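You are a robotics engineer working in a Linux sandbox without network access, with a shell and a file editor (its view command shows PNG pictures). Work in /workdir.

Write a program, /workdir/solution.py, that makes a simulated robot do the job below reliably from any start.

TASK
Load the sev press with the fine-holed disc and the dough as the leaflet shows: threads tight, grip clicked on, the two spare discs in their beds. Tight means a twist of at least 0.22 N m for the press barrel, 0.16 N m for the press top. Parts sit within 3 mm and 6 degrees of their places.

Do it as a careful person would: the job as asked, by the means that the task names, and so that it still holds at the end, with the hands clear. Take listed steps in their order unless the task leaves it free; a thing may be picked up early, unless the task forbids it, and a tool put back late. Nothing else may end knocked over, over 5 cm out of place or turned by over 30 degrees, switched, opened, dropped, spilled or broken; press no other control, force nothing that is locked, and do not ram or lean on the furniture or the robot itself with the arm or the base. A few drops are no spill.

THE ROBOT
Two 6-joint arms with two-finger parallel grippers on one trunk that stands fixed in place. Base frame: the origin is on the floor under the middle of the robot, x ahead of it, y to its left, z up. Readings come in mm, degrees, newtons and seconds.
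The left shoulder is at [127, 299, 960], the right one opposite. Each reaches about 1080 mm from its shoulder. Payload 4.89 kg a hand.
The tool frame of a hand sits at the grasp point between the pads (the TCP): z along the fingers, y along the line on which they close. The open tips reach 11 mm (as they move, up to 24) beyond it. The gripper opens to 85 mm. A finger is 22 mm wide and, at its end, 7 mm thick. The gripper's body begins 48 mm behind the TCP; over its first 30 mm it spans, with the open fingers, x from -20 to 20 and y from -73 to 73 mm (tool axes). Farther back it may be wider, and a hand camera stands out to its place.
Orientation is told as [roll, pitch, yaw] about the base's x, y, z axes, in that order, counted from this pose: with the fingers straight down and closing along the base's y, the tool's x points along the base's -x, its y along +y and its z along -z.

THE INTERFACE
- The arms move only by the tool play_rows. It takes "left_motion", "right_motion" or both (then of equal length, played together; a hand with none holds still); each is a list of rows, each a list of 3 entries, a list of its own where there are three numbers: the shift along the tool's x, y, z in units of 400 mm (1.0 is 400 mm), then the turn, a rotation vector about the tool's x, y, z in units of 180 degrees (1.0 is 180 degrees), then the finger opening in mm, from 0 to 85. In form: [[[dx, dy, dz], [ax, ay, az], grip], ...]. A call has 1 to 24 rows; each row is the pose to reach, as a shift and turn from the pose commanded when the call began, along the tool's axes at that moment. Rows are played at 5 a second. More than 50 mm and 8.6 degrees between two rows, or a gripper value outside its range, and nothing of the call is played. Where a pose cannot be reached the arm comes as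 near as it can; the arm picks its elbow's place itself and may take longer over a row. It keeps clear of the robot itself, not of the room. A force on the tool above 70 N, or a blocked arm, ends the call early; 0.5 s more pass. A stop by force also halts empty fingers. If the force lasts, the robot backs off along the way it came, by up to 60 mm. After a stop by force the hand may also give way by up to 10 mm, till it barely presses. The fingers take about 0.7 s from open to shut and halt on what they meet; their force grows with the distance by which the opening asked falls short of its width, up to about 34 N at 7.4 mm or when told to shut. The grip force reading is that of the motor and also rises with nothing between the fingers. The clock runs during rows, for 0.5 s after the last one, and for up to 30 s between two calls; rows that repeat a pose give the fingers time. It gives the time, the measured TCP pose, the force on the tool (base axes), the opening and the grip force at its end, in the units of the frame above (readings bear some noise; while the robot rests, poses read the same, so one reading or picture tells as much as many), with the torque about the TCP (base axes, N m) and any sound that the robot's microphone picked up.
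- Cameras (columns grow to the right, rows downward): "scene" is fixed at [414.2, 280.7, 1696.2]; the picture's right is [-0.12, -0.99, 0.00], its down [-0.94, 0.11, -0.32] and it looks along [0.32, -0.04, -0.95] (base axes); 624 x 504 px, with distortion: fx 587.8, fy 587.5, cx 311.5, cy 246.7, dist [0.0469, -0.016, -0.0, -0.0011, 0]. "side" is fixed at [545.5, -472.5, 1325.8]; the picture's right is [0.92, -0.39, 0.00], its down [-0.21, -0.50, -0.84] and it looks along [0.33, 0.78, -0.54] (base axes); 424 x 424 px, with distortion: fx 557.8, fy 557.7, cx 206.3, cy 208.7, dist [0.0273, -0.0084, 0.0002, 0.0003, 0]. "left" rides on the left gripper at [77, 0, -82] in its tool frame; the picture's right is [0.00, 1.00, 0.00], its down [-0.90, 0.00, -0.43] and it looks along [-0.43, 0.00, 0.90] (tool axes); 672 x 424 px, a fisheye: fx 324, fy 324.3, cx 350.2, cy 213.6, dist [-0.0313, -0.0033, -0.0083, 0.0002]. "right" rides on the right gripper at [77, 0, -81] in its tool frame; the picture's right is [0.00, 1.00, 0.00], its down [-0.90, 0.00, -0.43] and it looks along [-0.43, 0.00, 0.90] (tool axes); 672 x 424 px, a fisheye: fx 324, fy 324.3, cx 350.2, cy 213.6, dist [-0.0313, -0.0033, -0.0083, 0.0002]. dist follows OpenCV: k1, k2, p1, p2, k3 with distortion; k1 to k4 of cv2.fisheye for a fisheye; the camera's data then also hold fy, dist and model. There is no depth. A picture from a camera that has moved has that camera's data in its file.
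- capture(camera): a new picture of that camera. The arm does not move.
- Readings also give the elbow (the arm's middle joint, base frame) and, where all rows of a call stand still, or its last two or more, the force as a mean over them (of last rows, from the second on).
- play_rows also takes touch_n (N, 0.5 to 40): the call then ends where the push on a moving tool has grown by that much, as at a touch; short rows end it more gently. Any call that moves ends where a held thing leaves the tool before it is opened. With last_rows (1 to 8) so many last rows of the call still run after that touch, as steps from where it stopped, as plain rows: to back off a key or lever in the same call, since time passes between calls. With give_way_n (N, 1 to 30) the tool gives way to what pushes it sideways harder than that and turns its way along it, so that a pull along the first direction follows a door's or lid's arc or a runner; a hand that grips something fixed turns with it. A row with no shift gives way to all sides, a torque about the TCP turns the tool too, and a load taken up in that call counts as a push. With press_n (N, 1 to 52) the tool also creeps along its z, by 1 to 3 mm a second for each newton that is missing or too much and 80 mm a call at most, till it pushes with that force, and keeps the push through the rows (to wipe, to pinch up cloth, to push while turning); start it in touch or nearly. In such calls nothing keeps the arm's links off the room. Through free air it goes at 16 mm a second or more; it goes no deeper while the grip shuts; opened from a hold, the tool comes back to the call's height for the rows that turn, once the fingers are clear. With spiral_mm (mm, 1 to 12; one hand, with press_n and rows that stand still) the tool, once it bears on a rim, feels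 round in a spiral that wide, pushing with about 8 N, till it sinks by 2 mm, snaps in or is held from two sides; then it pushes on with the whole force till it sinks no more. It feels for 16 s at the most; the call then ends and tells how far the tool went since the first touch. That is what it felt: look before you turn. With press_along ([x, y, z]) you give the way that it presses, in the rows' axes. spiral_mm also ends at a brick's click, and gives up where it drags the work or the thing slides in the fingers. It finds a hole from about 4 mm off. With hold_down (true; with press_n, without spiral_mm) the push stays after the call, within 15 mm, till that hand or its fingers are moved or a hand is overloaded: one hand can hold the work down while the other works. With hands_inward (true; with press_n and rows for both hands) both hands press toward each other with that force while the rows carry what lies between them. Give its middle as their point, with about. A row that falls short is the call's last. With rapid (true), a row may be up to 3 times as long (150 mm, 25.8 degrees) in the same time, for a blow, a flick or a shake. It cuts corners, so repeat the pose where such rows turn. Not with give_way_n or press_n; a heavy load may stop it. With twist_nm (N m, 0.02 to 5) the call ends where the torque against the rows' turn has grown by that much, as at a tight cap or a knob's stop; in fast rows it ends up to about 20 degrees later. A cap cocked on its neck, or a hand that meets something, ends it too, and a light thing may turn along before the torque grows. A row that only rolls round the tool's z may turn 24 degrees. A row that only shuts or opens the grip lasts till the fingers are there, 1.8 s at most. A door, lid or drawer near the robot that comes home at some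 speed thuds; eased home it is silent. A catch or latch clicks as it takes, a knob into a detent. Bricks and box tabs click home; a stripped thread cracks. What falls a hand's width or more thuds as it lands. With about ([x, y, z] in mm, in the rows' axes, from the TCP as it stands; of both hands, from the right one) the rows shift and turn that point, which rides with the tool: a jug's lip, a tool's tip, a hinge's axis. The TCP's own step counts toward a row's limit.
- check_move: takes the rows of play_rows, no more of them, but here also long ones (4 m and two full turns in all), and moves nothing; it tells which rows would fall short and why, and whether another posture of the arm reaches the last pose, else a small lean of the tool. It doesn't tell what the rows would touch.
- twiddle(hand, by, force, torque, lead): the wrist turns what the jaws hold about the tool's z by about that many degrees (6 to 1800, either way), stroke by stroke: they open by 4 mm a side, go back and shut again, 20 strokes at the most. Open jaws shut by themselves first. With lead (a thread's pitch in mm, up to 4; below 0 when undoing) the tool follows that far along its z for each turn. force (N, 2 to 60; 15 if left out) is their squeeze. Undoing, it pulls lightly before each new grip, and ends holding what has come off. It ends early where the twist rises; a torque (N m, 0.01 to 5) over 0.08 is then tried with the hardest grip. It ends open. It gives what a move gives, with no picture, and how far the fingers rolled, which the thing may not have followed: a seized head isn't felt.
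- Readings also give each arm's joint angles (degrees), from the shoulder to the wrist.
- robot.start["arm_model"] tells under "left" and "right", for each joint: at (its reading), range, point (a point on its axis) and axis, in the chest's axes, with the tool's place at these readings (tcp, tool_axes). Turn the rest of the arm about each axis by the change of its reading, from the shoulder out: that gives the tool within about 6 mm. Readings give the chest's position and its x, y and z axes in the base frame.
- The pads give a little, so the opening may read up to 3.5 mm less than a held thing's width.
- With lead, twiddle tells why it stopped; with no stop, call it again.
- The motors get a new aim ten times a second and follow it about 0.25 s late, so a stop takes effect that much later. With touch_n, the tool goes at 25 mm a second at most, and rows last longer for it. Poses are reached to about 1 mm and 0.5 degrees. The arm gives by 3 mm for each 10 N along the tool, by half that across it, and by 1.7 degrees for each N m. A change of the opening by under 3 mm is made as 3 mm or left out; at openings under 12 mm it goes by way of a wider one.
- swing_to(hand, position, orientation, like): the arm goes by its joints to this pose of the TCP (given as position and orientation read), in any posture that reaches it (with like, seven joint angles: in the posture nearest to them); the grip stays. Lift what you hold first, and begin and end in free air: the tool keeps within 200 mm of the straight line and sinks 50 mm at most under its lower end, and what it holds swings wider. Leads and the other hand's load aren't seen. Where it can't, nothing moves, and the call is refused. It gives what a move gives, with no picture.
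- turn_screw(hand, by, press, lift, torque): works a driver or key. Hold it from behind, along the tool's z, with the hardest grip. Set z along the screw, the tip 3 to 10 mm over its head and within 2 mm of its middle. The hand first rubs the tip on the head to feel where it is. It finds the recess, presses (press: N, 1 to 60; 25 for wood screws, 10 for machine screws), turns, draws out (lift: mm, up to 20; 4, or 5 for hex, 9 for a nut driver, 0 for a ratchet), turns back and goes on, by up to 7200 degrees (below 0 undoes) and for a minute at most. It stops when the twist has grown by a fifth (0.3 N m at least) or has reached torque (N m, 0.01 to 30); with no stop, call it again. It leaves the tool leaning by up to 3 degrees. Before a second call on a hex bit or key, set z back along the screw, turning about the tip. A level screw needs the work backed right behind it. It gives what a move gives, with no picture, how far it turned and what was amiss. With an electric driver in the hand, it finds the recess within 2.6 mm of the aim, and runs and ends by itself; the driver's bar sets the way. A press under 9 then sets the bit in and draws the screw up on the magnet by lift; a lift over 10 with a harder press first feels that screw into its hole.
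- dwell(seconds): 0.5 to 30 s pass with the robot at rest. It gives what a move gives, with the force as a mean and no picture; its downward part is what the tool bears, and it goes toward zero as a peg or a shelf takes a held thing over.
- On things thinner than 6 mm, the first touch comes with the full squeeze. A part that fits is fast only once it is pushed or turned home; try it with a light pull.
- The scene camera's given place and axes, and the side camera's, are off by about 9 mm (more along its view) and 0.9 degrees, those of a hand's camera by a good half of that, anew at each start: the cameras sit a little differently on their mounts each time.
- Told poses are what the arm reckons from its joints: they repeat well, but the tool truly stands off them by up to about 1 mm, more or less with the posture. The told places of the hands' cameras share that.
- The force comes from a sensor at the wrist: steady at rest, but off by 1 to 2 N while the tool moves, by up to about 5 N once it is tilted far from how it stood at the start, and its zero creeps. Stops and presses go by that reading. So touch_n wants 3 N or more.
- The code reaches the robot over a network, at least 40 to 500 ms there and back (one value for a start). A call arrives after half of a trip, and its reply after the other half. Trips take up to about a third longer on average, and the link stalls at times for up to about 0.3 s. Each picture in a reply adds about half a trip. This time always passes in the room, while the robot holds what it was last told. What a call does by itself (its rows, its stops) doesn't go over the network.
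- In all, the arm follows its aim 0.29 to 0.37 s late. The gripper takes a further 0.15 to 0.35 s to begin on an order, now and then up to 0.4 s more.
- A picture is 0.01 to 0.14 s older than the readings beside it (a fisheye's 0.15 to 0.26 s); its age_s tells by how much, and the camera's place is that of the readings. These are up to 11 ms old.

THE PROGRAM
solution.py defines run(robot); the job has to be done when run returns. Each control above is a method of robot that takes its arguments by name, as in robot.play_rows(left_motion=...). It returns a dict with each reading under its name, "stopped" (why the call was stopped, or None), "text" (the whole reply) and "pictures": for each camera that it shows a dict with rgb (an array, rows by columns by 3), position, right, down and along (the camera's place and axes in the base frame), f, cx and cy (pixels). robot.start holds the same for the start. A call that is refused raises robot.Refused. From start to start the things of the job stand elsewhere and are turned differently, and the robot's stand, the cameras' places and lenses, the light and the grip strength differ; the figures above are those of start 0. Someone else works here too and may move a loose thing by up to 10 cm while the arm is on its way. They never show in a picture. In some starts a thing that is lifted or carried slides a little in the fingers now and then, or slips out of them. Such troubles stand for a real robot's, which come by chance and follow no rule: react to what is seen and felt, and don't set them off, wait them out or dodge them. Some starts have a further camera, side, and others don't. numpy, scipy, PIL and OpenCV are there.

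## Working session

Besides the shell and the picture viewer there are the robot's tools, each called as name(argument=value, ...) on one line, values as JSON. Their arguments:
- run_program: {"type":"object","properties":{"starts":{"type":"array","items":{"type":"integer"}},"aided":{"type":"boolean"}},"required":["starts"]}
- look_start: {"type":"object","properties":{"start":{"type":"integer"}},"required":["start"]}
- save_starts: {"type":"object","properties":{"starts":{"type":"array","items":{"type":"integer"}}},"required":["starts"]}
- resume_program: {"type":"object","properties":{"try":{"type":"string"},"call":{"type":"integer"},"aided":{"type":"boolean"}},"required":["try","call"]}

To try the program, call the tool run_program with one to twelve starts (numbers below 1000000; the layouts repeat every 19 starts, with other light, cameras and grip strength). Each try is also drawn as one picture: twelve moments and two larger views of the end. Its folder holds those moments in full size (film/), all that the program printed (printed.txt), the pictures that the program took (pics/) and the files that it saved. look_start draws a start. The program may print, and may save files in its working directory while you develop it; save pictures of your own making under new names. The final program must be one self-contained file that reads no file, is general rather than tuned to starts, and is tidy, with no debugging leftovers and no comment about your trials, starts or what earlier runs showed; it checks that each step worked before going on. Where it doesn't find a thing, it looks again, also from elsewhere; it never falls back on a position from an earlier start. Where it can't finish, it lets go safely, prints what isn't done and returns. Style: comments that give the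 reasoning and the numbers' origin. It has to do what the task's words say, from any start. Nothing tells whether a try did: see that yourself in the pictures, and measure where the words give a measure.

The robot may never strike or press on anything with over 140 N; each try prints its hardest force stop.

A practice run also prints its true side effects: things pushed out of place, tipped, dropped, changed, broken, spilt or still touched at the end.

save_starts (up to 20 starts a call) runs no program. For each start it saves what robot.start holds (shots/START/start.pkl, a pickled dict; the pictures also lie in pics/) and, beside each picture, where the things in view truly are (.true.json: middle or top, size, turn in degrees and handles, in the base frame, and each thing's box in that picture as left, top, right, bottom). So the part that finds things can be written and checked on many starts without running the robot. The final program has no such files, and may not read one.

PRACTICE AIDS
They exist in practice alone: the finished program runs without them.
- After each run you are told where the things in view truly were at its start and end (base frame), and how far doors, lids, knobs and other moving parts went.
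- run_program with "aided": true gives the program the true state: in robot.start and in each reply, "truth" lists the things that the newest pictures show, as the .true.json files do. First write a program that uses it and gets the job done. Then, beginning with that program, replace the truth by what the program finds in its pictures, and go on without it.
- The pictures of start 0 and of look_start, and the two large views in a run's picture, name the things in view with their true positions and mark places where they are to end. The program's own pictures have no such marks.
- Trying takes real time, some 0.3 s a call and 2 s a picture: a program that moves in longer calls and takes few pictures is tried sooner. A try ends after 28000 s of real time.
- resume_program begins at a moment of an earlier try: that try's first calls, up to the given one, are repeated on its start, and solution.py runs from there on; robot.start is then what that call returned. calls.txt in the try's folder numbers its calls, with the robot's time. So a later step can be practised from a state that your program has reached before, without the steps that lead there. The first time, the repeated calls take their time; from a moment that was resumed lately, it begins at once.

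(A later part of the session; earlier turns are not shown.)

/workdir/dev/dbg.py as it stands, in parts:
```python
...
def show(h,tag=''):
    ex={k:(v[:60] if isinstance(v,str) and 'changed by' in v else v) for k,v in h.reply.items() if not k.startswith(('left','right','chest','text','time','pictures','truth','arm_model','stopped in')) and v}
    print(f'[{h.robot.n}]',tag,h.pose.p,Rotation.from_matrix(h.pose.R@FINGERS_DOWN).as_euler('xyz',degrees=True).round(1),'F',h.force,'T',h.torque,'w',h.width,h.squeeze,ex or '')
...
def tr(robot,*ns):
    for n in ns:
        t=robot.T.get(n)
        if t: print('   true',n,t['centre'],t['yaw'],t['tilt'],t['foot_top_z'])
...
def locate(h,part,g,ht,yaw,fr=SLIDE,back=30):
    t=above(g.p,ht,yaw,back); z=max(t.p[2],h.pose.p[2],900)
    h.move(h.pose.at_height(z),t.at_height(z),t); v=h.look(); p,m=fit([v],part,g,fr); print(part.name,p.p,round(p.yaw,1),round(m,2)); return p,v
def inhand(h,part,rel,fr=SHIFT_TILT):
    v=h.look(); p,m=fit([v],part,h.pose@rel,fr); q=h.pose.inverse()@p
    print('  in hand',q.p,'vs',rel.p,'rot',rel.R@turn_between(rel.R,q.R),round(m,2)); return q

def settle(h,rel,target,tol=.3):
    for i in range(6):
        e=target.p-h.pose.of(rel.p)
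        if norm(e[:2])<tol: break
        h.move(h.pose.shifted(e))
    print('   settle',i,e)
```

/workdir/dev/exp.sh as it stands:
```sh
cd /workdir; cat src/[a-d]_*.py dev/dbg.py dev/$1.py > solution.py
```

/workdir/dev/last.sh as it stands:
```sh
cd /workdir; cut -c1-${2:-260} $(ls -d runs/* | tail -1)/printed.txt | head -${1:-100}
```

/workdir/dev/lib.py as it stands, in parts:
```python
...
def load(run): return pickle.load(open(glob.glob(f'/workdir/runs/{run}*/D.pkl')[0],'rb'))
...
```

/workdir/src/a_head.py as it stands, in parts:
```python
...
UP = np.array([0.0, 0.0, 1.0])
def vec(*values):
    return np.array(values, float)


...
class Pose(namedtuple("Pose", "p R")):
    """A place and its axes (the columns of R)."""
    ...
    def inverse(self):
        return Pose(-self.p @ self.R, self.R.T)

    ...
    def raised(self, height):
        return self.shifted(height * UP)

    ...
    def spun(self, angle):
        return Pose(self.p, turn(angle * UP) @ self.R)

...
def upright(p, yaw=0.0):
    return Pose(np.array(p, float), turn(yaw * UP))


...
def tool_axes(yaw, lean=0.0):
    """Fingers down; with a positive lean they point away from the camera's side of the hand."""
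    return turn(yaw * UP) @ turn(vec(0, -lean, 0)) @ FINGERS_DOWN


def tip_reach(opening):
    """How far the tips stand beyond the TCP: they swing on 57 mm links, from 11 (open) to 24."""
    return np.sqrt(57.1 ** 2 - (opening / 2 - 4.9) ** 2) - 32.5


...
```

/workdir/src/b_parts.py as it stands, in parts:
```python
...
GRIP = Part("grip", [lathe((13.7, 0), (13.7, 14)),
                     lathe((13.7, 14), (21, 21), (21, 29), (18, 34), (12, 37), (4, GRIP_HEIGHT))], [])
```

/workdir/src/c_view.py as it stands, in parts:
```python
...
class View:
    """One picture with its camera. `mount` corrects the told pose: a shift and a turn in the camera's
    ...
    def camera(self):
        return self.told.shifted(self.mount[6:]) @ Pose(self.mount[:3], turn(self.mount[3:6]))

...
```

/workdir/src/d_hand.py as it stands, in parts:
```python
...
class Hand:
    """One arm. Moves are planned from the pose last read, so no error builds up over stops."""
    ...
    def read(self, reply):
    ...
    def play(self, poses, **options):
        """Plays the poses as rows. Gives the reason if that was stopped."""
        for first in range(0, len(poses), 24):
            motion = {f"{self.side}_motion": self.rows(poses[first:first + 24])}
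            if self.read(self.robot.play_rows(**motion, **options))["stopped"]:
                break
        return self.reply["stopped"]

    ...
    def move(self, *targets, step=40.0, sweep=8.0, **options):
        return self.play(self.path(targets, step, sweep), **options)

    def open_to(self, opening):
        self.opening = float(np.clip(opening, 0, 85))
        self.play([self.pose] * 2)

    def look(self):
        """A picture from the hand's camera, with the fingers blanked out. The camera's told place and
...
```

resume_program(try="010_start5", call=163, aided=true)

```text
start 5: the program ran to its end; ended at 396 s after 31 calls; force stops 0; side effects: sev cap is still touched; picture: runs/012_start5/film.png
truly, at the start (base frame, mm): sev press stand middle [864.0, 233.0, 754.0], turned -100.0 degrees; six-sided ring middle [727.0, 374.0, 749.0], turned -38.0 degrees; fine-holed disc middle [750.0, 190.0, 761.0], turned -90.0 degrees; potato dough roll middle [972.0, 155.0, 770.0], turned 102.0 degrees; plunger middle [925.0, 431.0, 795.0], turned 21.0 degrees; star disc middle [749.0, 112.0, 761.0], turned -90.0 degrees; slotted disc middle [750.0, 268.0, 761.0], turned -90.0 degrees; press barrel middle [723.0, 462.0, 792.0], turned 166.0 degrees; press top middle [820.0, 403.0, 753.0], turned 97.0 degrees; wooden palm grip middle [812.0, 41.0, 759.0], turned -86.0 degrees; folded blue t-shirt middle [875.0, -178.0, 771.0], turned -89.0 degrees; folded blue t-shirt middle [873.0, -175.0, 750.0], turned -91.0 degrees; disc board middle [750.0, 190.0, 750.0], turned -90.0 degrees; steel saucer middle [907.0, 50.0, 745.0], turned 180.0 degrees
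truly, at the end (base frame, mm): sev press stand middle [864.0, 233.0, 754.0], turned -100.0 degrees; six-sided ring middle [874.0, 293.0, 770.0], turned -41.0 degrees; plunger middle [874.0, 293.0, 881.0], turned 20.0 degrees; star disc middle [749.0, 112.0, 761.0], turned -90.0 degrees; slotted disc middle [750.0, 268.0, 761.0], turned -90.0 degrees; press barrel middle [874.0, 293.0, 820.0], turned -48.0 degrees; press top middle [874.0, 293.0, 880.0], turned -113.0 degrees; wooden palm grip middle [812.0, 41.0, 759.0], turned -86.0 degrees; disc board middle [750.0, 190.0, 750.0], turned -90.0 degrees; sev press leaflet middle [1120.0, 234.0, 873.0], turned -92.0 degrees; steel saucer middle [907.0, 50.0, 745.0], turned 180.0 degrees
[1] open [874.4 291.8 933.4] [ 0.2 -0.4  0.4] F [0.6 0.  0.1] T [0.   0.09 0.01] w 40.0 0.1 
   true plunger [874.0, 292.0, 881.0] 20.0 0 [826.0, 936.0]
top [820.47 402.16 740.2 ] -0.0 0.88
[17] shut [820.7 402.  763.8] [-0.3 -0.  -0.2] F [ 0.4 -0.2  1.2] T [0.   0.12 0.01] w 57.6 36.7 
  in hand [ 0.98 -0.24 22.  ] vs [ 0.23  0.   23.6 ] rot [ 0.06 -0.39 -0.  ] 0.94
[21] over [873.7 291.7 981.6] [ -0.5   0.2 149.8] F [ 0.3 -0.1 -0.7] T [0.   0.06 0.01] w 57.6 36.8 
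   settle 1 [-0.17 -0.22  0.2 ]
[874.34 292.41 896.1 ]
[25] touch [874.6 292.5 937.9] [ -0.5   0.2 149.8] F [ 0.1 -0.3 -0.5] T [0.01 0.03 0.  ] w 57.6 37.0 
   true plunger [874.0, 293.0, 881.0] 20.0 0 [826.0, 936.0]
   true press top [875.0, 293.0, 927.0] -113.0 0 [914.0, 941.0]
[29] touch [874.1 292.4 890.3] [ -0.2  -0.2 149.8] F [-0.4  0.4 -2.2] T [-0.05  0.04  0.  ] w 57.6 36.5 {'stopped': 'stopped in row 10 (left hand): the force on the tool changed'}
   true plunger [874.0, 293.0, 881.0] 20.0 0 [826.0, 936.0]
   true press top [874.0, 293.0, 880.0] -113.0 0 [867.0, 893.0]
```

```bash
cd /workdir && cat > dev/e8.py <<'EOF'
def main(robot):
    h=Hand(robot,'left'); h.mount[:]=[-1.098, -1.311, -1.144, -0.479, 0.198, 0.656, 1.005, -0.25, 0.1]; h.frame_offsets=[h.mount[6:].copy()]*20; z0=740.2
    axis=vec(874.4,292.3,872.5); h.opening=45
    for i in range(2):
        h.move(h.pose.spun(-150),press_n=6,twist_nm=.15); show(h,'turn')
    h.look(); tr(robot,'press top','sev press stand')
    h.open_to(68); h.move(h.pose.spun(150),sweep=20)
    h.read(robot.twiddle(hand='left',by=1400,force=20,torque=0.28,lead=2)); show(h,'twiddle'); print(h.reply['text']); h.look(); tr(robot,'press top','press barrel','plunger','sev press stand')
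    h.open_to(45); show(h,'shut')
    for i in range(4):
        h.play([h.pose.spun(-1),h.pose.spun(-2)]+[h.pose.spun(-3)]*3,twist_nm=.3); show(h,'tight')
        if abs(h.torque[2])>.25: break
    h.open_to(75); h.move(h.pose.raised(90)); h.look(); tr(robot,'press top','press barrel','sev press stand')
    h.opening=85
    for yaw in (-90,0,90):
        h.move(Pose(h.pose.p,tool_axes(yaw))); h.look()
    g=upright((812,39.5,z0)); h.opening=65; p,v=locate(h,GRIP,g,170,0)
    t=Pose(p.p+(tip_reach(42)+15)*UP,tool_axes(0)); h.move(t.raised(40),t.raised(5),step=20); h.move(t); h.open_to(30); show(h,'shut'); rel=h.pose.inverse()@p; rel.p[1]=0
    h.move(t.raised(40),step=15); inhand(h,GRIP,rel)
    g=Pose(vec(*axis[:2],936.5),p.R); t2=g@rel.inverse(); h.move(t.raised(220),t2.raised(15),step=25); show(h,'over'); settle(h,rel,g.raised(4),.3); print(t2.p); h.look()
    h.move(t2.raised(-25),step=1,touch_n=3); show(h,'touch'); h.look(); tr(robot,'plunger','wooden palm grip')
    for f in (8,12,16,20):
        h.play([h.pose]*8,press_n=f); show(h,'press %d'%f); h.look(); tr(robot,'plunger','wooden palm grip')
        if 'click' in h.reply['text']: break
EOF
sh dev/exp.sh e8; tail -1 runs/012_start5/calls.txt
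```

```text
194 395.2 s capture
```

resume_program(try="012_start5", call=194, aided=true)

```text
start 5: the program ran to its end; ended at 512 s after 60 calls; force stops 0; side effects: sev knob is still touched; picture: runs/013_start5/film.png
truly, at the start (base frame, mm): sev press stand middle [864.0, 233.0, 754.0], turned -100.0 degrees; six-sided ring middle [727.0, 374.0, 749.0], turned -38.0 degrees; fine-holed disc middle [750.0, 190.0, 761.0], turned -90.0 degrees; potato dough roll middle [972.0, 155.0, 770.0], turned 102.0 degrees; plunger middle [925.0, 431.0, 795.0], turned 21.0 degrees; star disc middle [749.0, 112.0, 761.0], turned -90.0 degrees; slotted disc middle [750.0, 268.0, 761.0], turned -90.0 degrees; press barrel middle [723.0, 462.0, 792.0], turned 166.0 degrees; press top middle [820.0, 403.0, 753.0], turned 97.0 degrees; wooden palm grip middle [812.0, 41.0, 759.0], turned -86.0 degrees; folded blue t-shirt middle [875.0, -178.0, 771.0], turned -89.0 degrees; folded blue t-shirt middle [873.0, -175.0, 750.0], turned -91.0 degrees; disc board middle [750.0, 190.0, 750.0], turned -90.0 degrees; steel saucer middle [907.0, 50.0, 745.0], turned 180.0 degrees
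truly, at the end (base frame, mm): sev press stand middle [864.0, 233.0, 754.0], turned -100.0 degrees; six-sided ring middle [875.0, 293.0, 770.0], turned -42.0 degrees; plunger middle [874.0, 293.0, 877.0], turned 11.0 degrees; star disc middle [749.0, 112.0, 761.0], turned -90.0 degrees; slotted disc middle [750.0, 268.0, 761.0], turned -90.0 degrees; press barrel middle [875.0, 293.0, 820.0], turned -49.0 degrees; press top middle [875.0, 293.0, 878.0], turned -120.0 degrees; wooden palm grip middle [874.0, 292.0, 937.0], turned -86.0 degrees; disc board middle [750.0, 190.0, 750.0], turned -90.0 degrees; sev press leaflet middle [1120.0, 234.0, 873.0], turned -92.0 degrees; steel saucer middle [907.0, 50.0, 745.0], turned 180.0 degrees
rel [875.0, 293.0, 820.0] -49.0 0 [767.0, 872.0]
   true plunger [875.0, 293.0, 882.0] 11.0 0 [827.0, 937.0]
   true sev press stand [864.0, 233.0, 754.0] -100.0 0 [740.0, 768.0]
[10] shut [874.3 292.3 888.7] [-0.5 -0.3  5.3] F [ 1.  -0.5  0.1] T [ 0.04  0.14 -0.01] w 58.1 36.9 
[11] tight [874.3 292.3 888.7] [-0.5 -0.3  2.3] F [ 0.2 -0.7 -0.1] T [0.08 0.03 0.01] w 58.1 36.7 
[12] tight [874.3 292.3 888.6] [-0.5 -0.3 -0.6] F [ 0.9 -0.6 -0.1] T [0.07 0.13 0.02] w 58.1 36.6 
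[13] tight [874.3 292.3 888.6] [-0.5 -0.3 -3.5] F [ 0.6 -0.7  0. ] T [0.09 0.1  0.02] w 58.1 36.5 
[14] tight [874.3 292.4 888.6] [-0.5 -0.3 -6.5] F [ 0.6 -0.4  0. ] T [0.03 0.09 0.02] w 58.1 36.8 
   true press top [875.0, 293.0, 878.0] -120.0 0 [865.0, 891.0]
   true press barrel [875.0, 293.0, 820.0] -49.0 0 [767.0, 872.0]
   true sev press stand [864.0, 233.0, 754.0] -100.0 0 [740.0, 768.0]
grip [811.94  40.07 740.2 ] -0.0 0.99
[33] shut [812.   40.3 778.3] [-0.1  0.2  0.3] F [ 0.6 -0.7  0.6] T [0.06 0.08 0.01] w 41.6 36.5 
  in hand [ 0.14 -0.04 37.8 ] vs [-0.07  0.   38.1 ] rot [ 0.03 -0.79 -0.  ] 1.0
[37] over [874.2 293.2 990.2] [-0.1  0.3  0.3] F [ 0.3 -0.8 -0.2] T [ 0.12  0.05 -0.02] w 41.6 36.7 
   settle 5 [-0.07 -0.33  0.  ]
[874.47 292.37 974.6 ]
[46] touch [874.6 291.9 962.8] [-0.1  0.3  0.3] F [ 0.7 -1.   1.1] T [0.13 0.1  0.02] w 41.6 36.9 {'stopped': 'stopped in row 19 (left hand): the force on the tool changed'}
   true plunger [874.0, 293.0, 882.0] 11.0 0 [827.0, 937.0]
   true wooden palm grip [874.0, 293.0, 944.0] -86.0 0 [924.0, 963.0]
[49] press 8 [874.1 291.7 962. ] [-0.1  0.   0.3] F [ 0.4 -0.5  6.3] T [0.07 0.02 0.  ] w 41.6 36.5 
   true plunger [874.0, 293.0, 882.0] 11.0 0 [826.0, 937.0]
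   true wooden palm grip [874.0, 292.0, 943.0] -86.0 0 [924.0, 962.0]
[52] press 12 [874.1 291.9 957.4] [-0.1  0.   0.3] F [ 0.6 -0.9 10.1] T [0.13 0.   0.  ] w 41.6 36.7 
   true plunger [874.0, 293.0, 877.0] 11.0 0 [822.0, 932.0]
   true wooden palm grip [874.0, 293.0, 938.0] -86.0 0 [919.0, 957.0]
[55] press 16 [874.3 291.9 955.6] [-0.1 -0.2  0.3] F [ 0.8 -0.4 16.8] T [ 0.09  0.07 -0.02] w 41.6 36.9 {'heard': 'snap'}
   true plunger [874.0, 293.0, 877.0] 11.0 0 [822.0, 932.0]
   true wooden palm grip [874.0, 292.0, 937.0] -86.0 0 [918.0, 956.0]
[58] press 20 [874.8 291.8 956.1] [-0.1 -0.1  0.3] F [ 0.2 -0.6 19.8] T [0.1  0.19 0.  ] w 41.6 37.0 
   true plunger [874.0, 293.0, 877.0] 11.0 0 [822.0, 932.0]
   true wooden palm grip [874.0, 292.0, 937.0] -86.0 0 [918.0, 956.0]
```

```bash
cd /workdir && sh dev/last.sh 60 400 | grep -v '^right\|^chest\|truth' | head -40; cat runs/013_start5/calls.txt | sed -n '194,210p'
```

```text
[1] turn [874.4 292.5 889.5] [-0.2 -0.1 -0.1] F [-1.6 -0.2  4.6] T [0.08 0.11 0.04] w 57.6 37.0 
[2] turn [874.4 292.6 888.9] [  -0.2   -0.2 -150. ] F [-1.1  0.5  5.2] T [-0.01  0.1   0.04] w 57.6 36.9 
   true press top [874.0, 293.0, 878.0] -53.0 0 [865.0, 891.0]
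   true sev press stand [864.0, 233.0, 754.0] -100.0 0 [740.0, 768.0]
[7] twiddle [874.3 292.3 888.5] [-0.5 -0.3  5.2] F [ 0.5 -0.3  0.4] T [0.05 0.08 0.  ] w 71.9 0.0 {'stopped': 'the twist at the wrist rose to the torque asked for', 'fingers rolled': 48.0, 'strokes': 2}
time: 426.9
left_position: [874.3, 292.3, 888.5]
left_orientation: [-0.5, -0.3, 5.2]
left_ft_force: [0.5, -0.3, 0.4]
left_mean force: [0.65, -0.19, 0.2]
left_wrist_torque: [0.05, 0.08, 0.0]
left_grip_width: 71.9
left_grip_force: 0.0
left_joint angles: [-0.6, 51.3, 0.0, 52.9, 104.5, 89.5, 4.7]
left_elbow: [392.0, 416.2, 1226.0]
fingers rolled: 48.0
strokes: 2
stopped: the twist at the wrist rose to the torque asked for
   true press top [875.0, 293.0, 878.0] -108.0 0 [865.0, 891.0]
   true press barrel [875.0, 293.0, 820.0] -49.0 0 [767.0, 872.0]
   true plunger [875.0, 293.0, 882.0] 11.0 0 [827.0, 937.0]
   true sev press stand [864.0, 233.0, 754.0] -100.0 0 [740.0, 768.0]
[10] shut [874.3 292.3 888.7] [-0.5 -0.3  5.3] F [ 1.  -0.5  0.1] T [ 0.04  0.14 -0.01] w 58.1 36.9 
[11] tight [874.3 292.3 888.7] [-0.5 -0.3  2.3] F [ 0.2 -0.7 -0.1] T [0.08 0.03 0.01] w 58.1 36.7 
[12] tight [874.3 292.3 888.6] [-0.5 -0.3 -0.6] F [ 0.9 -0.6 -0.1] T [0.07 0.13 0.02] w 58.1 36.6 
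[13] tight [874.3 292.3 888.6] [-0.5 -0.3 -3.5] F [ 0.6 -0.7  0. ] T [0.09 0.1  0.02] w 58.1 36.5 
[14] tight [874.3 292.4 888.6] [-0.5 -0.3 -6.5] F [ 0.6 -0.4  0. ] T [0.03 0.09 0.02] w 58.1 36.8 
   true press top [875.0, 293.0, 878.0] -120.0 0 [865.0, 891.0]
   true press barrel [875.0, 293.0, 820.0] -49.0 0 [767.0, 872.0]
   true sev press stand [864.0, 233.0, 754.0] -100.0 0 [740.0, 768.0]
grip [811.94  40.07 740.2 ] -0.0 0.99
[33] shut [812.   40.3 778.3] [-0.1  0.2  0.3] F [ 0.6 -0.7  0.6] T [0.06 0.08 0.01] w 41.6 36.5 
  in hand [ 0.14 -0.04 37.8 ] vs [-0.07  0.   38.1 ] rot [ 0.03 -0.79 -0.  ] 1.0
[37] over [874.2 293.2 990.2] [-0.1  0.3  0.3] F [ 0.3 -0.8 -0.2] T [ 0.12  0.05 -0.02] w 41.6 36.7 
   settle 5 [-0.07 -0.33  0.  ]
[874.47 292.37 974.6 ]
[46] touch [874.6 291.9 962.8] [-0.1  0.3  0.3] F [ 0.7 -1.   1.1] T [0.13 0.1  0.02] w 41.6 36.9 {'stopped': 'stopped in row 19 (left hand): the force on the tool changed'}
   true plunger [874.0, 293.0, 882.0] 11.0 0 [827.0, 937.0]
   true wooden palm grip [874.0, 293.0, 944.0] -86.0 0 [924.0, 963.0]
[49] press 8 [874.1 291.7 962. ] [-0.1  0.   0.3] F [ 0.4 -0.5  6.3] T [0.07 0.02 0.  ] w 41.6 36.5 
194 395.2 s capture
195 400.2 s play_rows
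196 404.9 s play_rows
197 406.1 s play_rows
198 406.5 s capture
199 408.9 s play_rows
200 411.6 s play_rows
201 426.9 s twiddle
202 428.8 s play_rows
203 429.2 s capture
204 431.1 s play_rows
205 433.1 s play_rows
206 435.1 s play_rows
207 437.2 s play_rows
208 439.2 s play_rows
209 441.0 s play_rows
210 442.6 s play_rows
```

View /workdir/runs/013_start5/film.png

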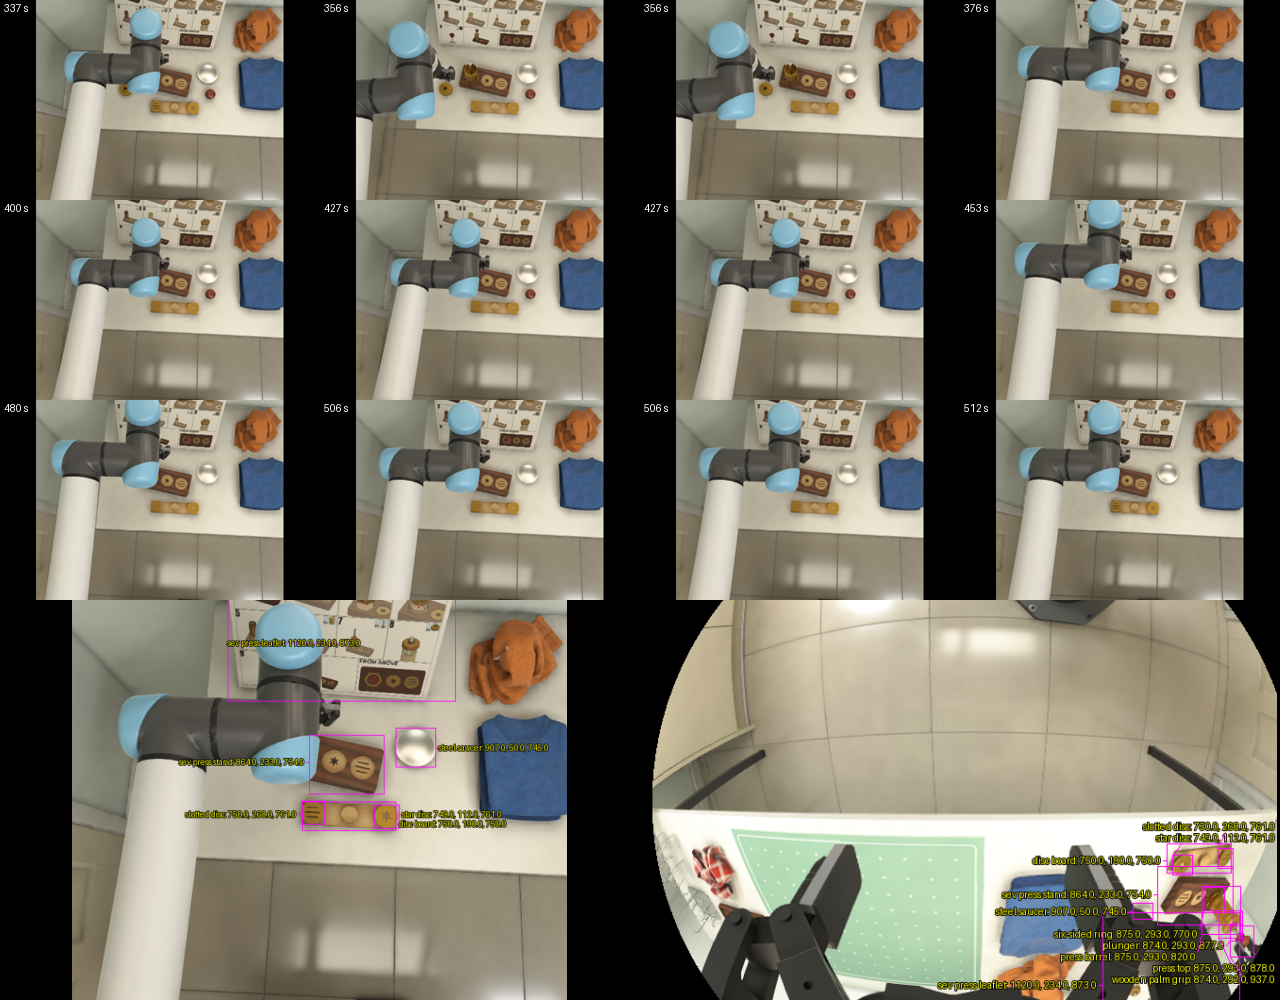

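```bash
cd /workdir
grep tight runs/007_start5/printed.txt | cut -c1-200
cat > dev/e9.py <<'EOF'
def main(robot):
    h=Hand(robot,'left'); h.mount[:]=[-1.098, -1.311, -1.144, -0.479, 0.198, 0.656, 1.005, -0.25, 0.1]; h.frame_offsets=[h.mount[6:].copy()]*20; z0=740.2
    h.opening=45; stop=None
    for s in range(4):
        h.open_to(68); h.move(Pose(h.pose.p,tool_axes(160)),sweep=22); h.open_to(45); show(h,'regrip')
        for i in range(4):
            stop=h.move(h.pose.spun(-80).raised(-2*80/360),twist_nm=.08,sweep=5); show(h,'turn')
            if stop: break
        h.look(); tr(robot,'press top','sev press stand','plunger')
        if stop: break
    for i in range(14):
        h.play([h.pose.spun(-1),h.pose.spun(-2)]+[h.pose.spun(-3)]*3); show(h,'tight')
        if abs(h.torque[2])>.3: break
    h.look(); tr(robot,'press top','press barrel','six-sided ring','sev press stand')
    h.open_to(68); h.look(); tr(robot,'press top','press barrel','six-sided ring','sev press stand')
EOF
sh dev/exp.sh e9
```

```text
[94] tight [876.4 291.8 846.6] [  0.2  -1.3 -27.7] F [-1.8 -1.2 18.2] T [-0.12  0.02 -0.1 ] w 49.9 33.7 
[95] tight [876.4 291.8 842.3] [  0.2  -1.5 -30.3] F [-4.1 -1.5 24.1] T [-0.03  0.08  0.22] w 49.5 33.0 
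[96] tight [876.9 292.2 842.3] [  0.2  -1.5 -32.8] F [-5.6  0.3 26.2] T [-0.01  0.08  0.48] w 49.5 33.0 
```

resume_program(try="013_start5", call=198, aided=true)

```text
start 5: the program ran to its end; ended at 451 s after 25 calls; force stops 0; side effects: sev plunger is still touched; picture: runs/014_start5/film.png
truly, at the start (base frame, mm): sev press stand middle [864.0, 233.0, 754.0], turned -100.0 degrees; six-sided ring middle [727.0, 374.0, 749.0], turned -38.0 degrees; fine-holed disc middle [750.0, 190.0, 761.0], turned -90.0 degrees; potato dough roll middle [972.0, 155.0, 770.0], turned 102.0 degrees; plunger middle [925.0, 431.0, 795.0], turned 21.0 degrees; star disc middle [749.0, 112.0, 761.0], turned -90.0 degrees; slotted disc middle [750.0, 268.0, 761.0], turned -90.0 degrees; press barrel middle [723.0, 462.0, 792.0], turned 166.0 degrees; press top middle [820.0, 403.0, 753.0], turned 97.0 degrees; wooden palm grip middle [812.0, 41.0, 759.0], turned -86.0 degrees; folded blue t-shirt middle [875.0, -178.0, 771.0], turned -89.0 degrees; folded blue t-shirt middle [873.0, -175.0, 750.0], turned -91.0 degrees; disc board middle [750.0, 190.0, 750.0], turned -90.0 degrees; steel saucer middle [907.0, 50.0, 745.0], turned 180.0 degrees
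truly, at the end (base frame, mm): sev press stand middle [864.0, 233.0, 754.0], turned -100.0 degrees; six-sided ring middle [874.0, 293.0, 770.0], turned -43.0 degrees; plunger middle [874.0, 293.0, 881.0], turned 22.0 degrees; star disc middle [749.0, 112.0, 761.0], turned -90.0 degrees; slotted disc middle [750.0, 268.0, 761.0], turned -90.0 degrees; press barrel middle [874.0, 293.0, 820.0], turned -51.0 degrees; press top middle [874.0, 293.0, 878.0], turned -95.0 degrees; wooden palm grip middle [812.0, 41.0, 759.0], turned -86.0 degrees; disc board middle [750.0, 190.0, 750.0], turned -90.0 degrees; sev press leaflet middle [1120.0, 234.0, 873.0], turned -92.0 degrees; steel saucer middle [907.0, 50.0, 745.0], turned 180.0 degrees
[3] regrip [874.3 292.5 886.9] [ -0.1   0.  160.3] F [ 1.4 -0.1  3.4] T [ 0.07  0.15 -0.04] w 58.1 36.9 
[4] turn [874.2 292.5 886.9] [ -0.1   0.  159.6] F [ 0.6 -0.7  1.2] T [ 0.1   0.09 -0.08] w 58.1 37.0 {'stopped': 'stopped in row 2 (left hand): the torque grew by the amount asked; the commanded pose is now the measured one'}
   true press top [874.0, 293.0, 878.0] -54.0 0 [865.0, 891.0]
   true sev press stand [864.0, 233.0, 754.0] -100.0 0 [740.0, 768.0]
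   true plunger [874.0, 293.0, 881.0] 27.0 0 [826.0, 936.0]
[7] tight [874.1 292.5 887.6] [ -0.1   0.  157. ] F [ 0.2 -0.4  2.4] T [0.02 0.04 0.06] w 58.1 36.3 
[8] tight [874.1 292.5 887.6] [ -0.1   0.  153.9] F [ 0.7 -0.4  3. ] T [0.05 0.1  0.06] w 58.1 36.7 
[9] tight [874.1 292.5 887.6] [ -0.1   0.  150.9] F [0.3 0.2 2.9] T [-0.04  0.01  0.09] w 58.1 36.5 
[10] tight [874.1 292.5 887.5] [ -0.1   0.1 147.9] F [ 1.1 -0.1  2.5] T [0.   0.12 0.07] w 58.1 36.9 
[11] tight [874.1 292.6 887.5] [ -0.1   0.1 145. ] F [ 0.9 -0.5  3.1] T [0.05 0.1  0.09] w 58.1 37.1 
[12] tight [874.1 292.6 887.5] [ -0.1   0.1 142.1] F [ 1.2 -0.8  2.9] T [0.09 0.14 0.05] w 58.1 37.2 
[13] tight [874.2 292.6 887.5] [ -0.1   0.1 139.1] F [ 1.2 -0.3  2.6] T [0.04 0.13 0.07] w 58.1 37.4 
[14] tight [874.2 292.6 887.5] [ -0.1   0.1 135.9] F [ 0.9 -0.2  3.2] T [0.02 0.1  0.06] w 58.1 37.0 
[15] tight [874.2 292.6 887.5] [ -0.1   0.1 132.9] F [ 0.8 -0.1  3. ] T [0.02 0.1  0.07] w 58.1 37.0 
[16] tight [874.2 292.6 887.4] [ -0.1   0.  130. ] F [ 1.1 -0.6  3.2] T [0.06 0.12 0.07] w 58.1 36.5 
[17] tight [874.2 292.7 887.4] [ -0.1   0.  127.1] F [ 1.2 -0.1  3.3] T [0.   0.13 0.08] w 58.1 37.0 
[18] tight [874.2 292.7 887.4] [ -0.1   0.  124.1] F [ 0.9 -0.3  3. ] T [0.04 0.08 0.08] w 58.1 37.2 
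[19] tight [874.3 292.7 887.4] [ -0.1   0.  121.2] F [ 0.8 -0.5  3. ] T [0.08 0.08 0.08] w 58.1 36.6 
[20] tight [874.3 292.7 887.4] [ -0.1   0.  118.1] F [ 0.7 -1.1  2.9] T [0.15 0.07 0.08] w 58.1 36.6 
   true press top [874.0, 293.0, 878.0] -95.0 0 [865.0, 891.0]
   true press barrel [874.0, 293.0, 820.0] -51.0 0 [767.0, 872.0]
   true six-sided ring [874.0, 293.0, 770.0] -43.0 0 [761.0, 779.0]
   true sev press stand [864.0, 233.0, 754.0] -100.0 0 [740.0, 768.0]
   true press top [874.0, 293.0, 878.0] -95.0 0 [865.0, 891.0]
   true press barrel [874.0, 293.0, 820.0] -51.0 0 [767.0, 872.0]
   true six-sided ring [874.0, 293.0, 770.0] -43.0 0 [761.0, 779.0]
   true sev press stand [864.0, 233.0, 754.0] -100.0 0 [740.0, 768.0]
```

```bash
cd /workdir
cat > dev/e9.py <<'EOF'
def main(robot):
    h=Hand(robot,'left'); h.mount[:]=[-1.098, -1.311, -1.144, -0.479, 0.198, 0.656, 1.005, -0.25, 0.1]; h.frame_offsets=[h.mount[6:].copy()]*20; z0=740.2
    h.opening=45; stop=None; p=vec(874.3,292.5,865+9.5+tip_reach(57))
    for s in range(4):
        h.open_to(68); h.move(Pose(p,tool_axes(160)),sweep=22); h.move(Pose(p,tool_axes(160))); h.open_to(45); show(h,'regrip')
        for i in range(4):
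            stop=h.move(h.pose.spun(-80).raised(-2*80/360),twist_nm=.12,sweep=5); show(h,'turn')
            if stop: break
        p=h.pose.p
        h.look(); tr(robot,'press top','sev press stand','plunger')
        if stop: break
    for i in range(14):
        h.play([h.pose.spun(-1),h.pose.spun(-2)]+[h.pose.spun(-3)]*3); show(h,'tight')
        if abs(h.torque[2])>.33: break
    h.look(); tr(robot,'press top','press barrel','six-sided ring','sev press stand')
    h.open_to(68); h.look(); tr(robot,'press top','press barrel','six-sided ring','sev press stand')
EOF
sh dev/exp.sh e9
```

```text
(no output)
```

resume_program(try="013_start5", call=198, aided=true)

```text
start 5: the program ran to its end; ended at 502 s after 40 calls; force stops 0; side effects: none; picture: runs/015_start5/film.png
truly, at the start (base frame, mm): sev press stand middle [864.0, 233.0, 754.0], turned -100.0 degrees; six-sided ring middle [727.0, 374.0, 749.0], turned -38.0 degrees; fine-holed disc middle [750.0, 190.0, 761.0], turned -90.0 degrees; potato dough roll middle [972.0, 155.0, 770.0], turned 102.0 degrees; plunger middle [925.0, 431.0, 795.0], turned 21.0 degrees; star disc middle [749.0, 112.0, 761.0], turned -90.0 degrees; slotted disc middle [750.0, 268.0, 761.0], turned -90.0 degrees; press barrel middle [723.0, 462.0, 792.0], turned 166.0 degrees; press top middle [820.0, 403.0, 753.0], turned 97.0 degrees; wooden palm grip middle [812.0, 41.0, 759.0], turned -86.0 degrees; folded blue t-shirt middle [875.0, -178.0, 771.0], turned -89.0 degrees; folded blue t-shirt middle [873.0, -175.0, 750.0], turned -91.0 degrees; disc board middle [750.0, 190.0, 750.0], turned -90.0 degrees; steel saucer middle [907.0, 50.0, 745.0], turned 180.0 degrees
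truly, at the end (base frame, mm): sev press stand middle [864.0, 233.0, 754.0], turned -100.0 degrees; six-sided ring middle [875.0, 293.0, 770.0], turned -44.0 degrees; plunger middle [875.0, 293.0, 882.0], turned 14.0 degrees; star disc middle [749.0, 112.0, 761.0], turned -90.0 degrees; slotted disc middle [750.0, 268.0, 761.0], turned -90.0 degrees; press barrel middle [875.0, 293.0, 820.0], turned -55.0 degrees; press top middle [875.0, 293.0, 874.0], turned -120.0 degrees; wooden palm grip middle [812.0, 41.0, 759.0], turned -86.0 degrees; disc board middle [750.0, 190.0, 750.0], turned -90.0 degrees; sev press leaflet middle [1120.0, 234.0, 873.0], turned -92.0 degrees; steel saucer middle [907.0, 50.0, 745.0], turned 180.0 degrees
 0.  159.9] F [1.4 0.6 0.4] T [0.03 0.15 0.  ] w 56.3 37.5 
[15] turn [874.6 292.6 893.9] [ 0.1 -0.2 80. ] F [ 1.1 -1.3  0.1] T [0.16 0.12 0.03] w 56.3 36.8 
[16] turn [874.7 292.3 893.4] [ 0.1 -0.4  0.2] F [ 1.1 -0.6  0.4] T [0.07 0.12 0.02] w 56.3 37.2 
[17] turn [874.5 292.2 893.2] [  0.1  -0.4 -79.9] F [ 0.2 -0.5  0.1] T [0.05 0.07 0.03] w 56.3 36.6 
[18] turn [874.4 292.3 892.8] [   0.1   -0.6 -160. ] F [ 0.1 -0.5  0.2] T [0.1  0.05 0.01] w 56.3 36.2 
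   true press top [874.0, 293.0, 874.0] 25.0 0 [861.0, 887.0]
   true sev press stand [864.0, 233.0, 754.0] -100.0 0 [740.0, 768.0]
   true plunger [875.0, 293.0, 882.0] 19.0 0 [827.0, 937.0]
[24] regrip [874.6 292.2 893.7] [  0.    0.4 159.9] F [1.5 0.7 2.1] T [0.11 0.07 0.  ] w 57.2 37.1 
[25] turn [874.5 292.2 893.2] [ 0.   0.2 79.8] F [ 0.6 -0.2  3.3] T [0.11 0.04 0.02] w 57.2 36.7 
[26] turn [874.3 292.2 892.9] [ 0.   0.4 35.6] F [-0.3 -0.8  0.9] T [ 0.07  0.02 -0.1 ] w 57.2 36.7 {'stopped': 'stopped in row 11 (left hand): the torque grew by the amount asked; the commanded pose is now the measured one'}
   true press top [874.0, 293.0, 874.0] -100.0 0 [861.0, 887.0]
   true sev press stand [864.0, 233.0, 754.0] -100.0 0 [740.0, 768.0]
   true plunger [874.0, 293.0, 882.0] 21.0 0 [827.0, 937.0]
[29] tight [874.5 292.4 892.9] [ 0.   0.4 33.1] F [ 1.3 -0.4  1. ] T [0.08 0.1  0.08] w 57.2 37.0 
[30] tight [874.6 292.6 892.9] [-0.   0.4 30.3] F [0.3 0.  0.4] T [-0.01  0.03  0.19] w 57.2 37.1 
[31] tight [874.6 292.6 892.9] [ 0.   0.4 27.1] F [ 0.4 -0.5  0.7] T [0.04 0.05 0.22] w 57.2 36.4 
[32] tight [874.6 292.6 892.9] [ 0.   0.4 24.5] F [ 0.7 -0.8  0.3] T [0.09 0.11 0.24] w 57.2 36.8 
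[33] tight [874.6 292.6 892.9] [ 0.   0.4 21.4] F [ 0.3 -0.7 -0.4] T [0.08 0.05 0.24] w 57.2 36.7 
[34] tight [874.6 292.6 892.9] [ 0.   0.4 18.3] F [ 0.  -0.8  0.5] T [0.09 0.   0.26] w 57.2 37.0 
[35] tight [874.6 292.6 892.9] [-0.   0.4 15.6] F [ 0.8 -0.4  0.3] T [0.03 0.13 0.39] w 57.2 37.0 
   true press top [875.0, 293.0, 874.0] -120.0 0 [861.0, 887.0]
   true press barrel [875.0, 293.0, 820.0] -55.0 0 [767.0, 872.0]
   true six-sided ring [875.0, 293.0, 770.0] -44.0 0 [761.0, 779.0]
   true sev press stand [864.0, 233.0, 754.0] -100.0 0 [740.0, 768.0]
   true press top [875.0, 293.0, 874.0] -120.0 0 [861.0, 887.0]
   true press barrel [875.0, 293.0, 820.0] -55.0 0 [767.0, 872.0]
   true six-sided ring [875.0, 293.0, 770.0] -44.0 0 [761.0, 779.0]
   true sev press stand [864.0, 233.0, 754.0] -100.0 0 [740.0, 768.0]
```

```bash
cd /workdir && sh dev/last.sh 12 200; cat > dev/e10.py <<'EOF'
def main(robot):
    h=Hand(robot,'left'); h.opening=45
    def rep(tag):
        robot.capture(camera='left'); T=robot.T
        print(tag,round(h.pose.yaw,1),h.torque[2],[T[n]['yaw'] for n in ('press top','press barrel','six-sided ring','sev press stand')],h.reply.get('heard',''))
    for i in range(16):
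        h.play([h.pose.spun(-1),h.pose.spun(-2)]+[h.pose.spun(-3)]*2); rep('in')
    h.read(robot.dwell(seconds=3)); rep('dwell')
    for i in range(16):
        h.play([h.pose.spun(1),h.pose.spun(2)]+[h.pose.spun(3)]*2); rep('out')
EOF
sh dev/exp.sh e10; sed -n '222,228p' runs/015_start5/calls.txt
```

```text
[4] regrip [874.  292.3 896.3] [  0.1   0.  159.8] F [1.3 0.9 3.3] T [0.1  0.11 0.03] w 55.7 37.2 
[5] turn [874.4 292.3 896. ] [-0.1 -0.2 80.1] F [1.6 1.6 3.7] T [0.05 0.03 0.04] w 55.7 36.4 
[6] turn [874.9 292.6 895.6] [-0.2 -0.3 -0.1] F [ 2.8 -0.6  3.1] T [0.15 0.   0.03] w 55.7 36.3 
[7] turn [874.6 292.1 895.1] [ -0.1  -0.3 -80.1] F [ 1.9 -0.5  3.2] T [ 0.1  -0.22  0.03] w 55.7 36.0 
[8] turn [874.2 292.4 894.7] [  -0.2   -0.7 -160.3] F [-0.4  0.2  3.1] T [0.01 0.15 0.01] w 55.7 35.4 
   true press top [874.0, 293.0, 876.0] -15.0 0 [863.0, 889.0]
   true sev press stand [864.0, 233.0, 754.0] -100.0 0 [740.0, 768.0]
   true plunger [875.0, 293.0, 882.0] 19.0 0 [827.0, 937.0]
[14] regrip [874.2 292.7 894.4] [  0.2   0.  159.9] F [1.4 0.6 0.4] T [0.03 0.15 0.  ] w 56.3 37.5 
[15] turn [874.6 292.6 893.9] [ 0.1 -0.2 80. ] F [ 1.1 -1.3  0.1] T [0.16 0.12 0.03] w 56.3 36.8 
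[16] turn [874.7 292.3 893.4] [ 0.1 -0.4  0.2] F [ 1.1 -0.6  0.4] T [0.07 0.12 0.02] w 56.3 37.2 
[17] turn [874.5 292.2 893.2] [  0.1  -0.4 -79.9] F [ 0.2 -0.5  0.1] T [0.05 0.07 0.03] w 56.3 36.6 
222 473.7 s play_rows
223 478.1 s play_rows
224 481.2 s play_rows
225 482.4 s play_rows
226 482.8 s capture
227 484.9 s play_rows
228 486.9 s play_rows
```

resume_program(try="015_start5", call=226, aided=true)

```text
start 5: the program ran to its end; ended at 562 s after 66 calls; force stops 0; side effects: sev cap is still touched; picture: runs/016_start5/film.png
truly, at the start (base frame, mm): sev press stand middle [864.0, 233.0, 754.0], turned -100.0 degrees; six-sided ring middle [727.0, 374.0, 749.0], turned -38.0 degrees; fine-holed disc middle [750.0, 190.0, 761.0], turned -90.0 degrees; potato dough roll middle [972.0, 155.0, 770.0], turned 102.0 degrees; plunger middle [925.0, 431.0, 795.0], turned 21.0 degrees; star disc middle [749.0, 112.0, 761.0], turned -90.0 degrees; slotted disc middle [750.0, 268.0, 761.0], turned -90.0 degrees; press barrel middle [723.0, 462.0, 792.0], turned 166.0 degrees; press top middle [820.0, 403.0, 753.0], turned 97.0 degrees; wooden palm grip middle [812.0, 41.0, 759.0], turned -86.0 degrees; folded blue t-shirt middle [875.0, -178.0, 771.0], turned -89.0 degrees; folded blue t-shirt middle [873.0, -175.0, 750.0], turned -91.0 degrees; disc board middle [750.0, 190.0, 750.0], turned -90.0 degrees; steel saucer middle [907.0, 50.0, 745.0], turned 180.0 degrees
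truly, at the end (base frame, mm): sev press stand middle [864.0, 233.0, 754.0], turned -100.0 degrees; six-sided ring middle [875.0, 293.0, 770.0], turned -36.0 degrees; plunger middle [875.0, 293.0, 882.0], turned 17.0 degrees; star disc middle [749.0, 112.0, 761.0], turned -90.0 degrees; slotted disc middle [750.0, 268.0, 761.0], turned -90.0 degrees; press barrel middle [875.0, 293.0, 820.0], turned -52.0 degrees; press top middle [875.0, 293.0, 874.0], turned -78.0 degrees; wooden palm grip middle [812.0, 41.0, 759.0], turned -86.0 degrees; disc board middle [750.0, 190.0, 750.0], turned -90.0 degrees; sev press leaflet middle [1120.0, 234.0, 873.0], turned -92.0 degrees; steel saucer middle [907.0, 50.0, 745.0], turned 180.0 degrees
in 33.1 0.07 [-102.0, -51.0, -44.0, -100.0] 
in 30.4 0.21 [-105.0, -52.0, -44.0, -100.0] 
in 27.4 0.22 [-108.0, -52.0, -44.0, -100.0] 
in 24.5 0.26 [-111.0, -53.0, -44.0, -100.0] 
in 21.3 0.28 [-114.0, -53.0, -44.0, -100.0] 
in 18.2 0.27 [-117.0, -53.0, -44.0, -100.0] 
in 15.6 0.42 [-120.0, -55.0, -44.0, -100.0] 
in 13.0 0.68 [-122.0, -58.0, -44.0, -100.0] 
in 10.5 0.96 [-125.0, -60.0, -44.0, -100.0] 
in 7.5 0.86 [-125.0, -60.0, -44.0, -100.0] 
in 4.2 0.77 [-125.0, -61.0, -44.0, -100.0] 
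in 1.1 0.64 [-126.0, -61.0, -44.0, -100.0] 
in -1.9 0.52 [-126.0, -61.0, -44.0, -100.0] 
in -5.6 0.41 [-126.0, -61.0, -44.0, -100.0] 
in -8.6 0.31 [-126.0, -61.0, -44.0, -100.0] 
in -11.9 0.19 [-126.0, -61.0, -44.0, -100.0] 
dwell -11.9 0.17 [-126.0, -61.0, -44.0, -100.0] 
out -9.3 -0.09 [-123.0, -58.0, -42.0, -100.0] 
out -6.4 -0.08 [-120.0, -56.0, -39.0, -100.0] 
out -3.6 -0.21 [-118.0, -53.0, -36.0, -100.0] 
out -0.9 -0.29 [-115.0, -53.0, -36.0, -100.0] 
out 2.1 -0.3 [-112.0, -53.0, -36.0, -100.0] 
out 5.4 -0.26 [-109.0, -53.0, -36.0, -100.0] 
out 8.6 -0.23 [-105.0, -52.0, -36.0, -100.0] 
out 11.5 -0.2 [-102.0, -52.0, -36.0, -100.0] 
out 14.6 -0.18 [-99.0, -52.0, -36.0, -100.0] 
out 17.6 -0.14 [-96.0, -52.0, -36.0, -100.0] 
out 20.6 -0.09 [-93.0, -52.0, -36.0, -100.0] 
out 23.8 -0.06 [-90.0, -52.0, -36.0, -100.0] 
out 26.6 -0.04 [-87.0, -52.0, -36.0, -100.0] 
out 29.8 -0.04 [-84.0, -52.0, -36.0, -100.0] 
out 32.6 -0.03 [-81.0, -52.0, -36.0, -100.0] 
out 35.9 -0.05 [-78.0, -52.0, -36.0, -100.0]
```

```bash
cd /workdir
python3 - <<'EOF'
import pickle,glob
exec(open('/workdir/dev/lib.py').read())
for k in range(19):
    s=pickle.load(open(f'/workdir/shots/{k}/start.pkl','rb'))
    print(k,s['left_position'],s['left_orientation'],s['right_position'],s['right_orientation'])
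s=pickle.load(open(f'/workdir/shots/0/start.pkl','rb'))
print(s['arm_model']['left'])
v=View(s['pictures']['scene'],np.zeros(9))
for px in [(85,225),(100,330)]:
    d=v.camera.R@np.r_[(np.array(px)-v.centre)/v.focal,1]; print(v.camera.p-d*v.camera.p[2]/d[2])
EOF
cat > dev/e11.py <<'EOF'
def main(robot):
    h=Hand(robot,'left'); r=Hand(robot,'right'); r.move(Pose(vec(480,-330,1080),tool_axes(0)))
    for x,y,yaw in [(700,400,0),(700,100,0),(840,120,0),(870,400,0),(740,240,0)]:
        h.move(Pose(vec(x,y,1050),tool_axes(yaw))); h.look()
    print(h.pose.p)
EOF
sh dev/exp.sh e11
```

```text
0 [514.2, 517.2, 1077.7] [0.0, 0.0, -0.1] [558.5, -56.9, 1037.9] [0.0, -0.1, -0.2]
1 [432.6, 422.2, 1085.9] [0.0, 0.0, 0.0] [557.4, -62.3, 1081.9] [0.1, 0.0, -0.1]
2 [397.9, 457.6, 1007.1] [0.0, 0.0, 0.0] [559.7, 27.8, 1002.8] [0.0, 0.1, -0.1]
3 [517.5, 446.5, 1084.3] [0.0, 0.0, 0.0] [560.6, -11.7, 1020.5] [0.0, 0.0, 0.0]
4 [462.1, 388.0, 1014.4] [0.0, 0.0, 0.0] [559.6, -33.0, 1015.3] [0.0, 0.0, 0.0]
5 [574.8, 465.6, 1088.1] [-0.1, 0.0, -0.1] [608.8, -81.0, 1028.1] [0.0, 0.0, -0.1]
6 [490.8, 429.5, 1018.8] [0.0, 0.0, -0.1] [559.4, -31.9, 1034.2] [0.0, 0.0, -0.1]
7 [388.1, 468.5, 1080.9] [0.0, 0.0, 0.0] [472.0, 47.5, 985.2] [0.0, 0.0, 0.0]
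8 [559.5, 490.5, 1080.7] [0.0, -0.1, 0.0] [560.2, 14.4, 990.9] [0.0, 0.1, 0.0]
9 [597.7, 487.9, 1020.1] [0.0, 0.0, 0.0] [559.4, -28.9, 1066.0] [0.0, 0.0, -0.1]
10 [451.9, 489.9, 1031.7] [0.0, 0.0, -0.1] [560.3, -3.9, 1079.5] [0.0, 0.0, -0.1]
11 [542.4, 504.7, 1040.1] [0.1, 0.0, 0.0] [560.2, 7.3, 1017.3] [-0.1, -0.1, 0.2]
12 [471.1, 525.7, 1009.6] [0.0, -0.1, -0.1] [560.6, 12.0, 1060.9] [0.1, 0.0, -0.1]
13 [398.2, 486.0, 1021.3] [0.0, -0.1, 0.0] [558.0, -51.7, 985.0] [0.0, 0.0, -0.1]
14 [451.6, 476.7, 1013.0] [0.0, 0.0, 0.0] [560.2, 12.0, 1026.3] [0.0, 0.0, -0.1]
15 [426.4, 428.7, 1087.9] [0.0, 0.0, 0.0] [552.5, -95.1, 1043.5] [0.1, -0.1, -0.1]
16 [592.4, 528.6, 1090.7] [-0.1, 0.0, 0.0] [560.3, -3.1, 1081.1] [0.1, 0.0, 0.0]
17 [593.2, 387.0, 995.6] [0.0, 0.1, -0.1] [546.2, -124.8, 1015.0] [-0.2, 0.0, -0.1]
18 [464.7, 449.7, 989.3] [0.0, 0.0, -0.1] [556.5, -67.8, 1013.5] [0.0, 0.0, -0.1]
{'at': [-28.89, -5.69, 0.0, 104.96, 99.24, 89.98, -28.92], 'range': [[-170.0, 170.0], [-95.0, 112.0], [0.0, 0.0], [2.0, 164.0], [-66.0, 273.0], [-170.0, 170.0], [-175.0, 175.0]], 'point': [[60.0, 420.0, 0.0], [126.7, 299.2, 0.0], [126.7, 299.2, 0.0], [26.5, 393.5, 422.9], [365.2, 580.4, 359.7], [426.6, 469.2, 359.7], [514.1, 517.5, 259.7]], 'axis': [[0.0, 0.0, -1.0], [-0.4831, 0.8756, 0.0], [0.0, 0.0, 0.0], [-0.4831, 0.8756, 0.0], [0.4831, -0.8756, 0.0], [0.8756, 0.4831, -0.0006], [0.0004, 0.0006, 1.0]], 'slides': [False, False, False, False, False, False, False], 'tcp': [514.1, 517.4, 117.6], 'tool_axes': [[-1.0, 0.0005, 0.0004], [0.0005, 1.0, -0.0006], [-0.0004, -0.0006, -1.0]]}
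[1140.12  899.92    0.  ]
[805.65 854.18   0.  ]
```

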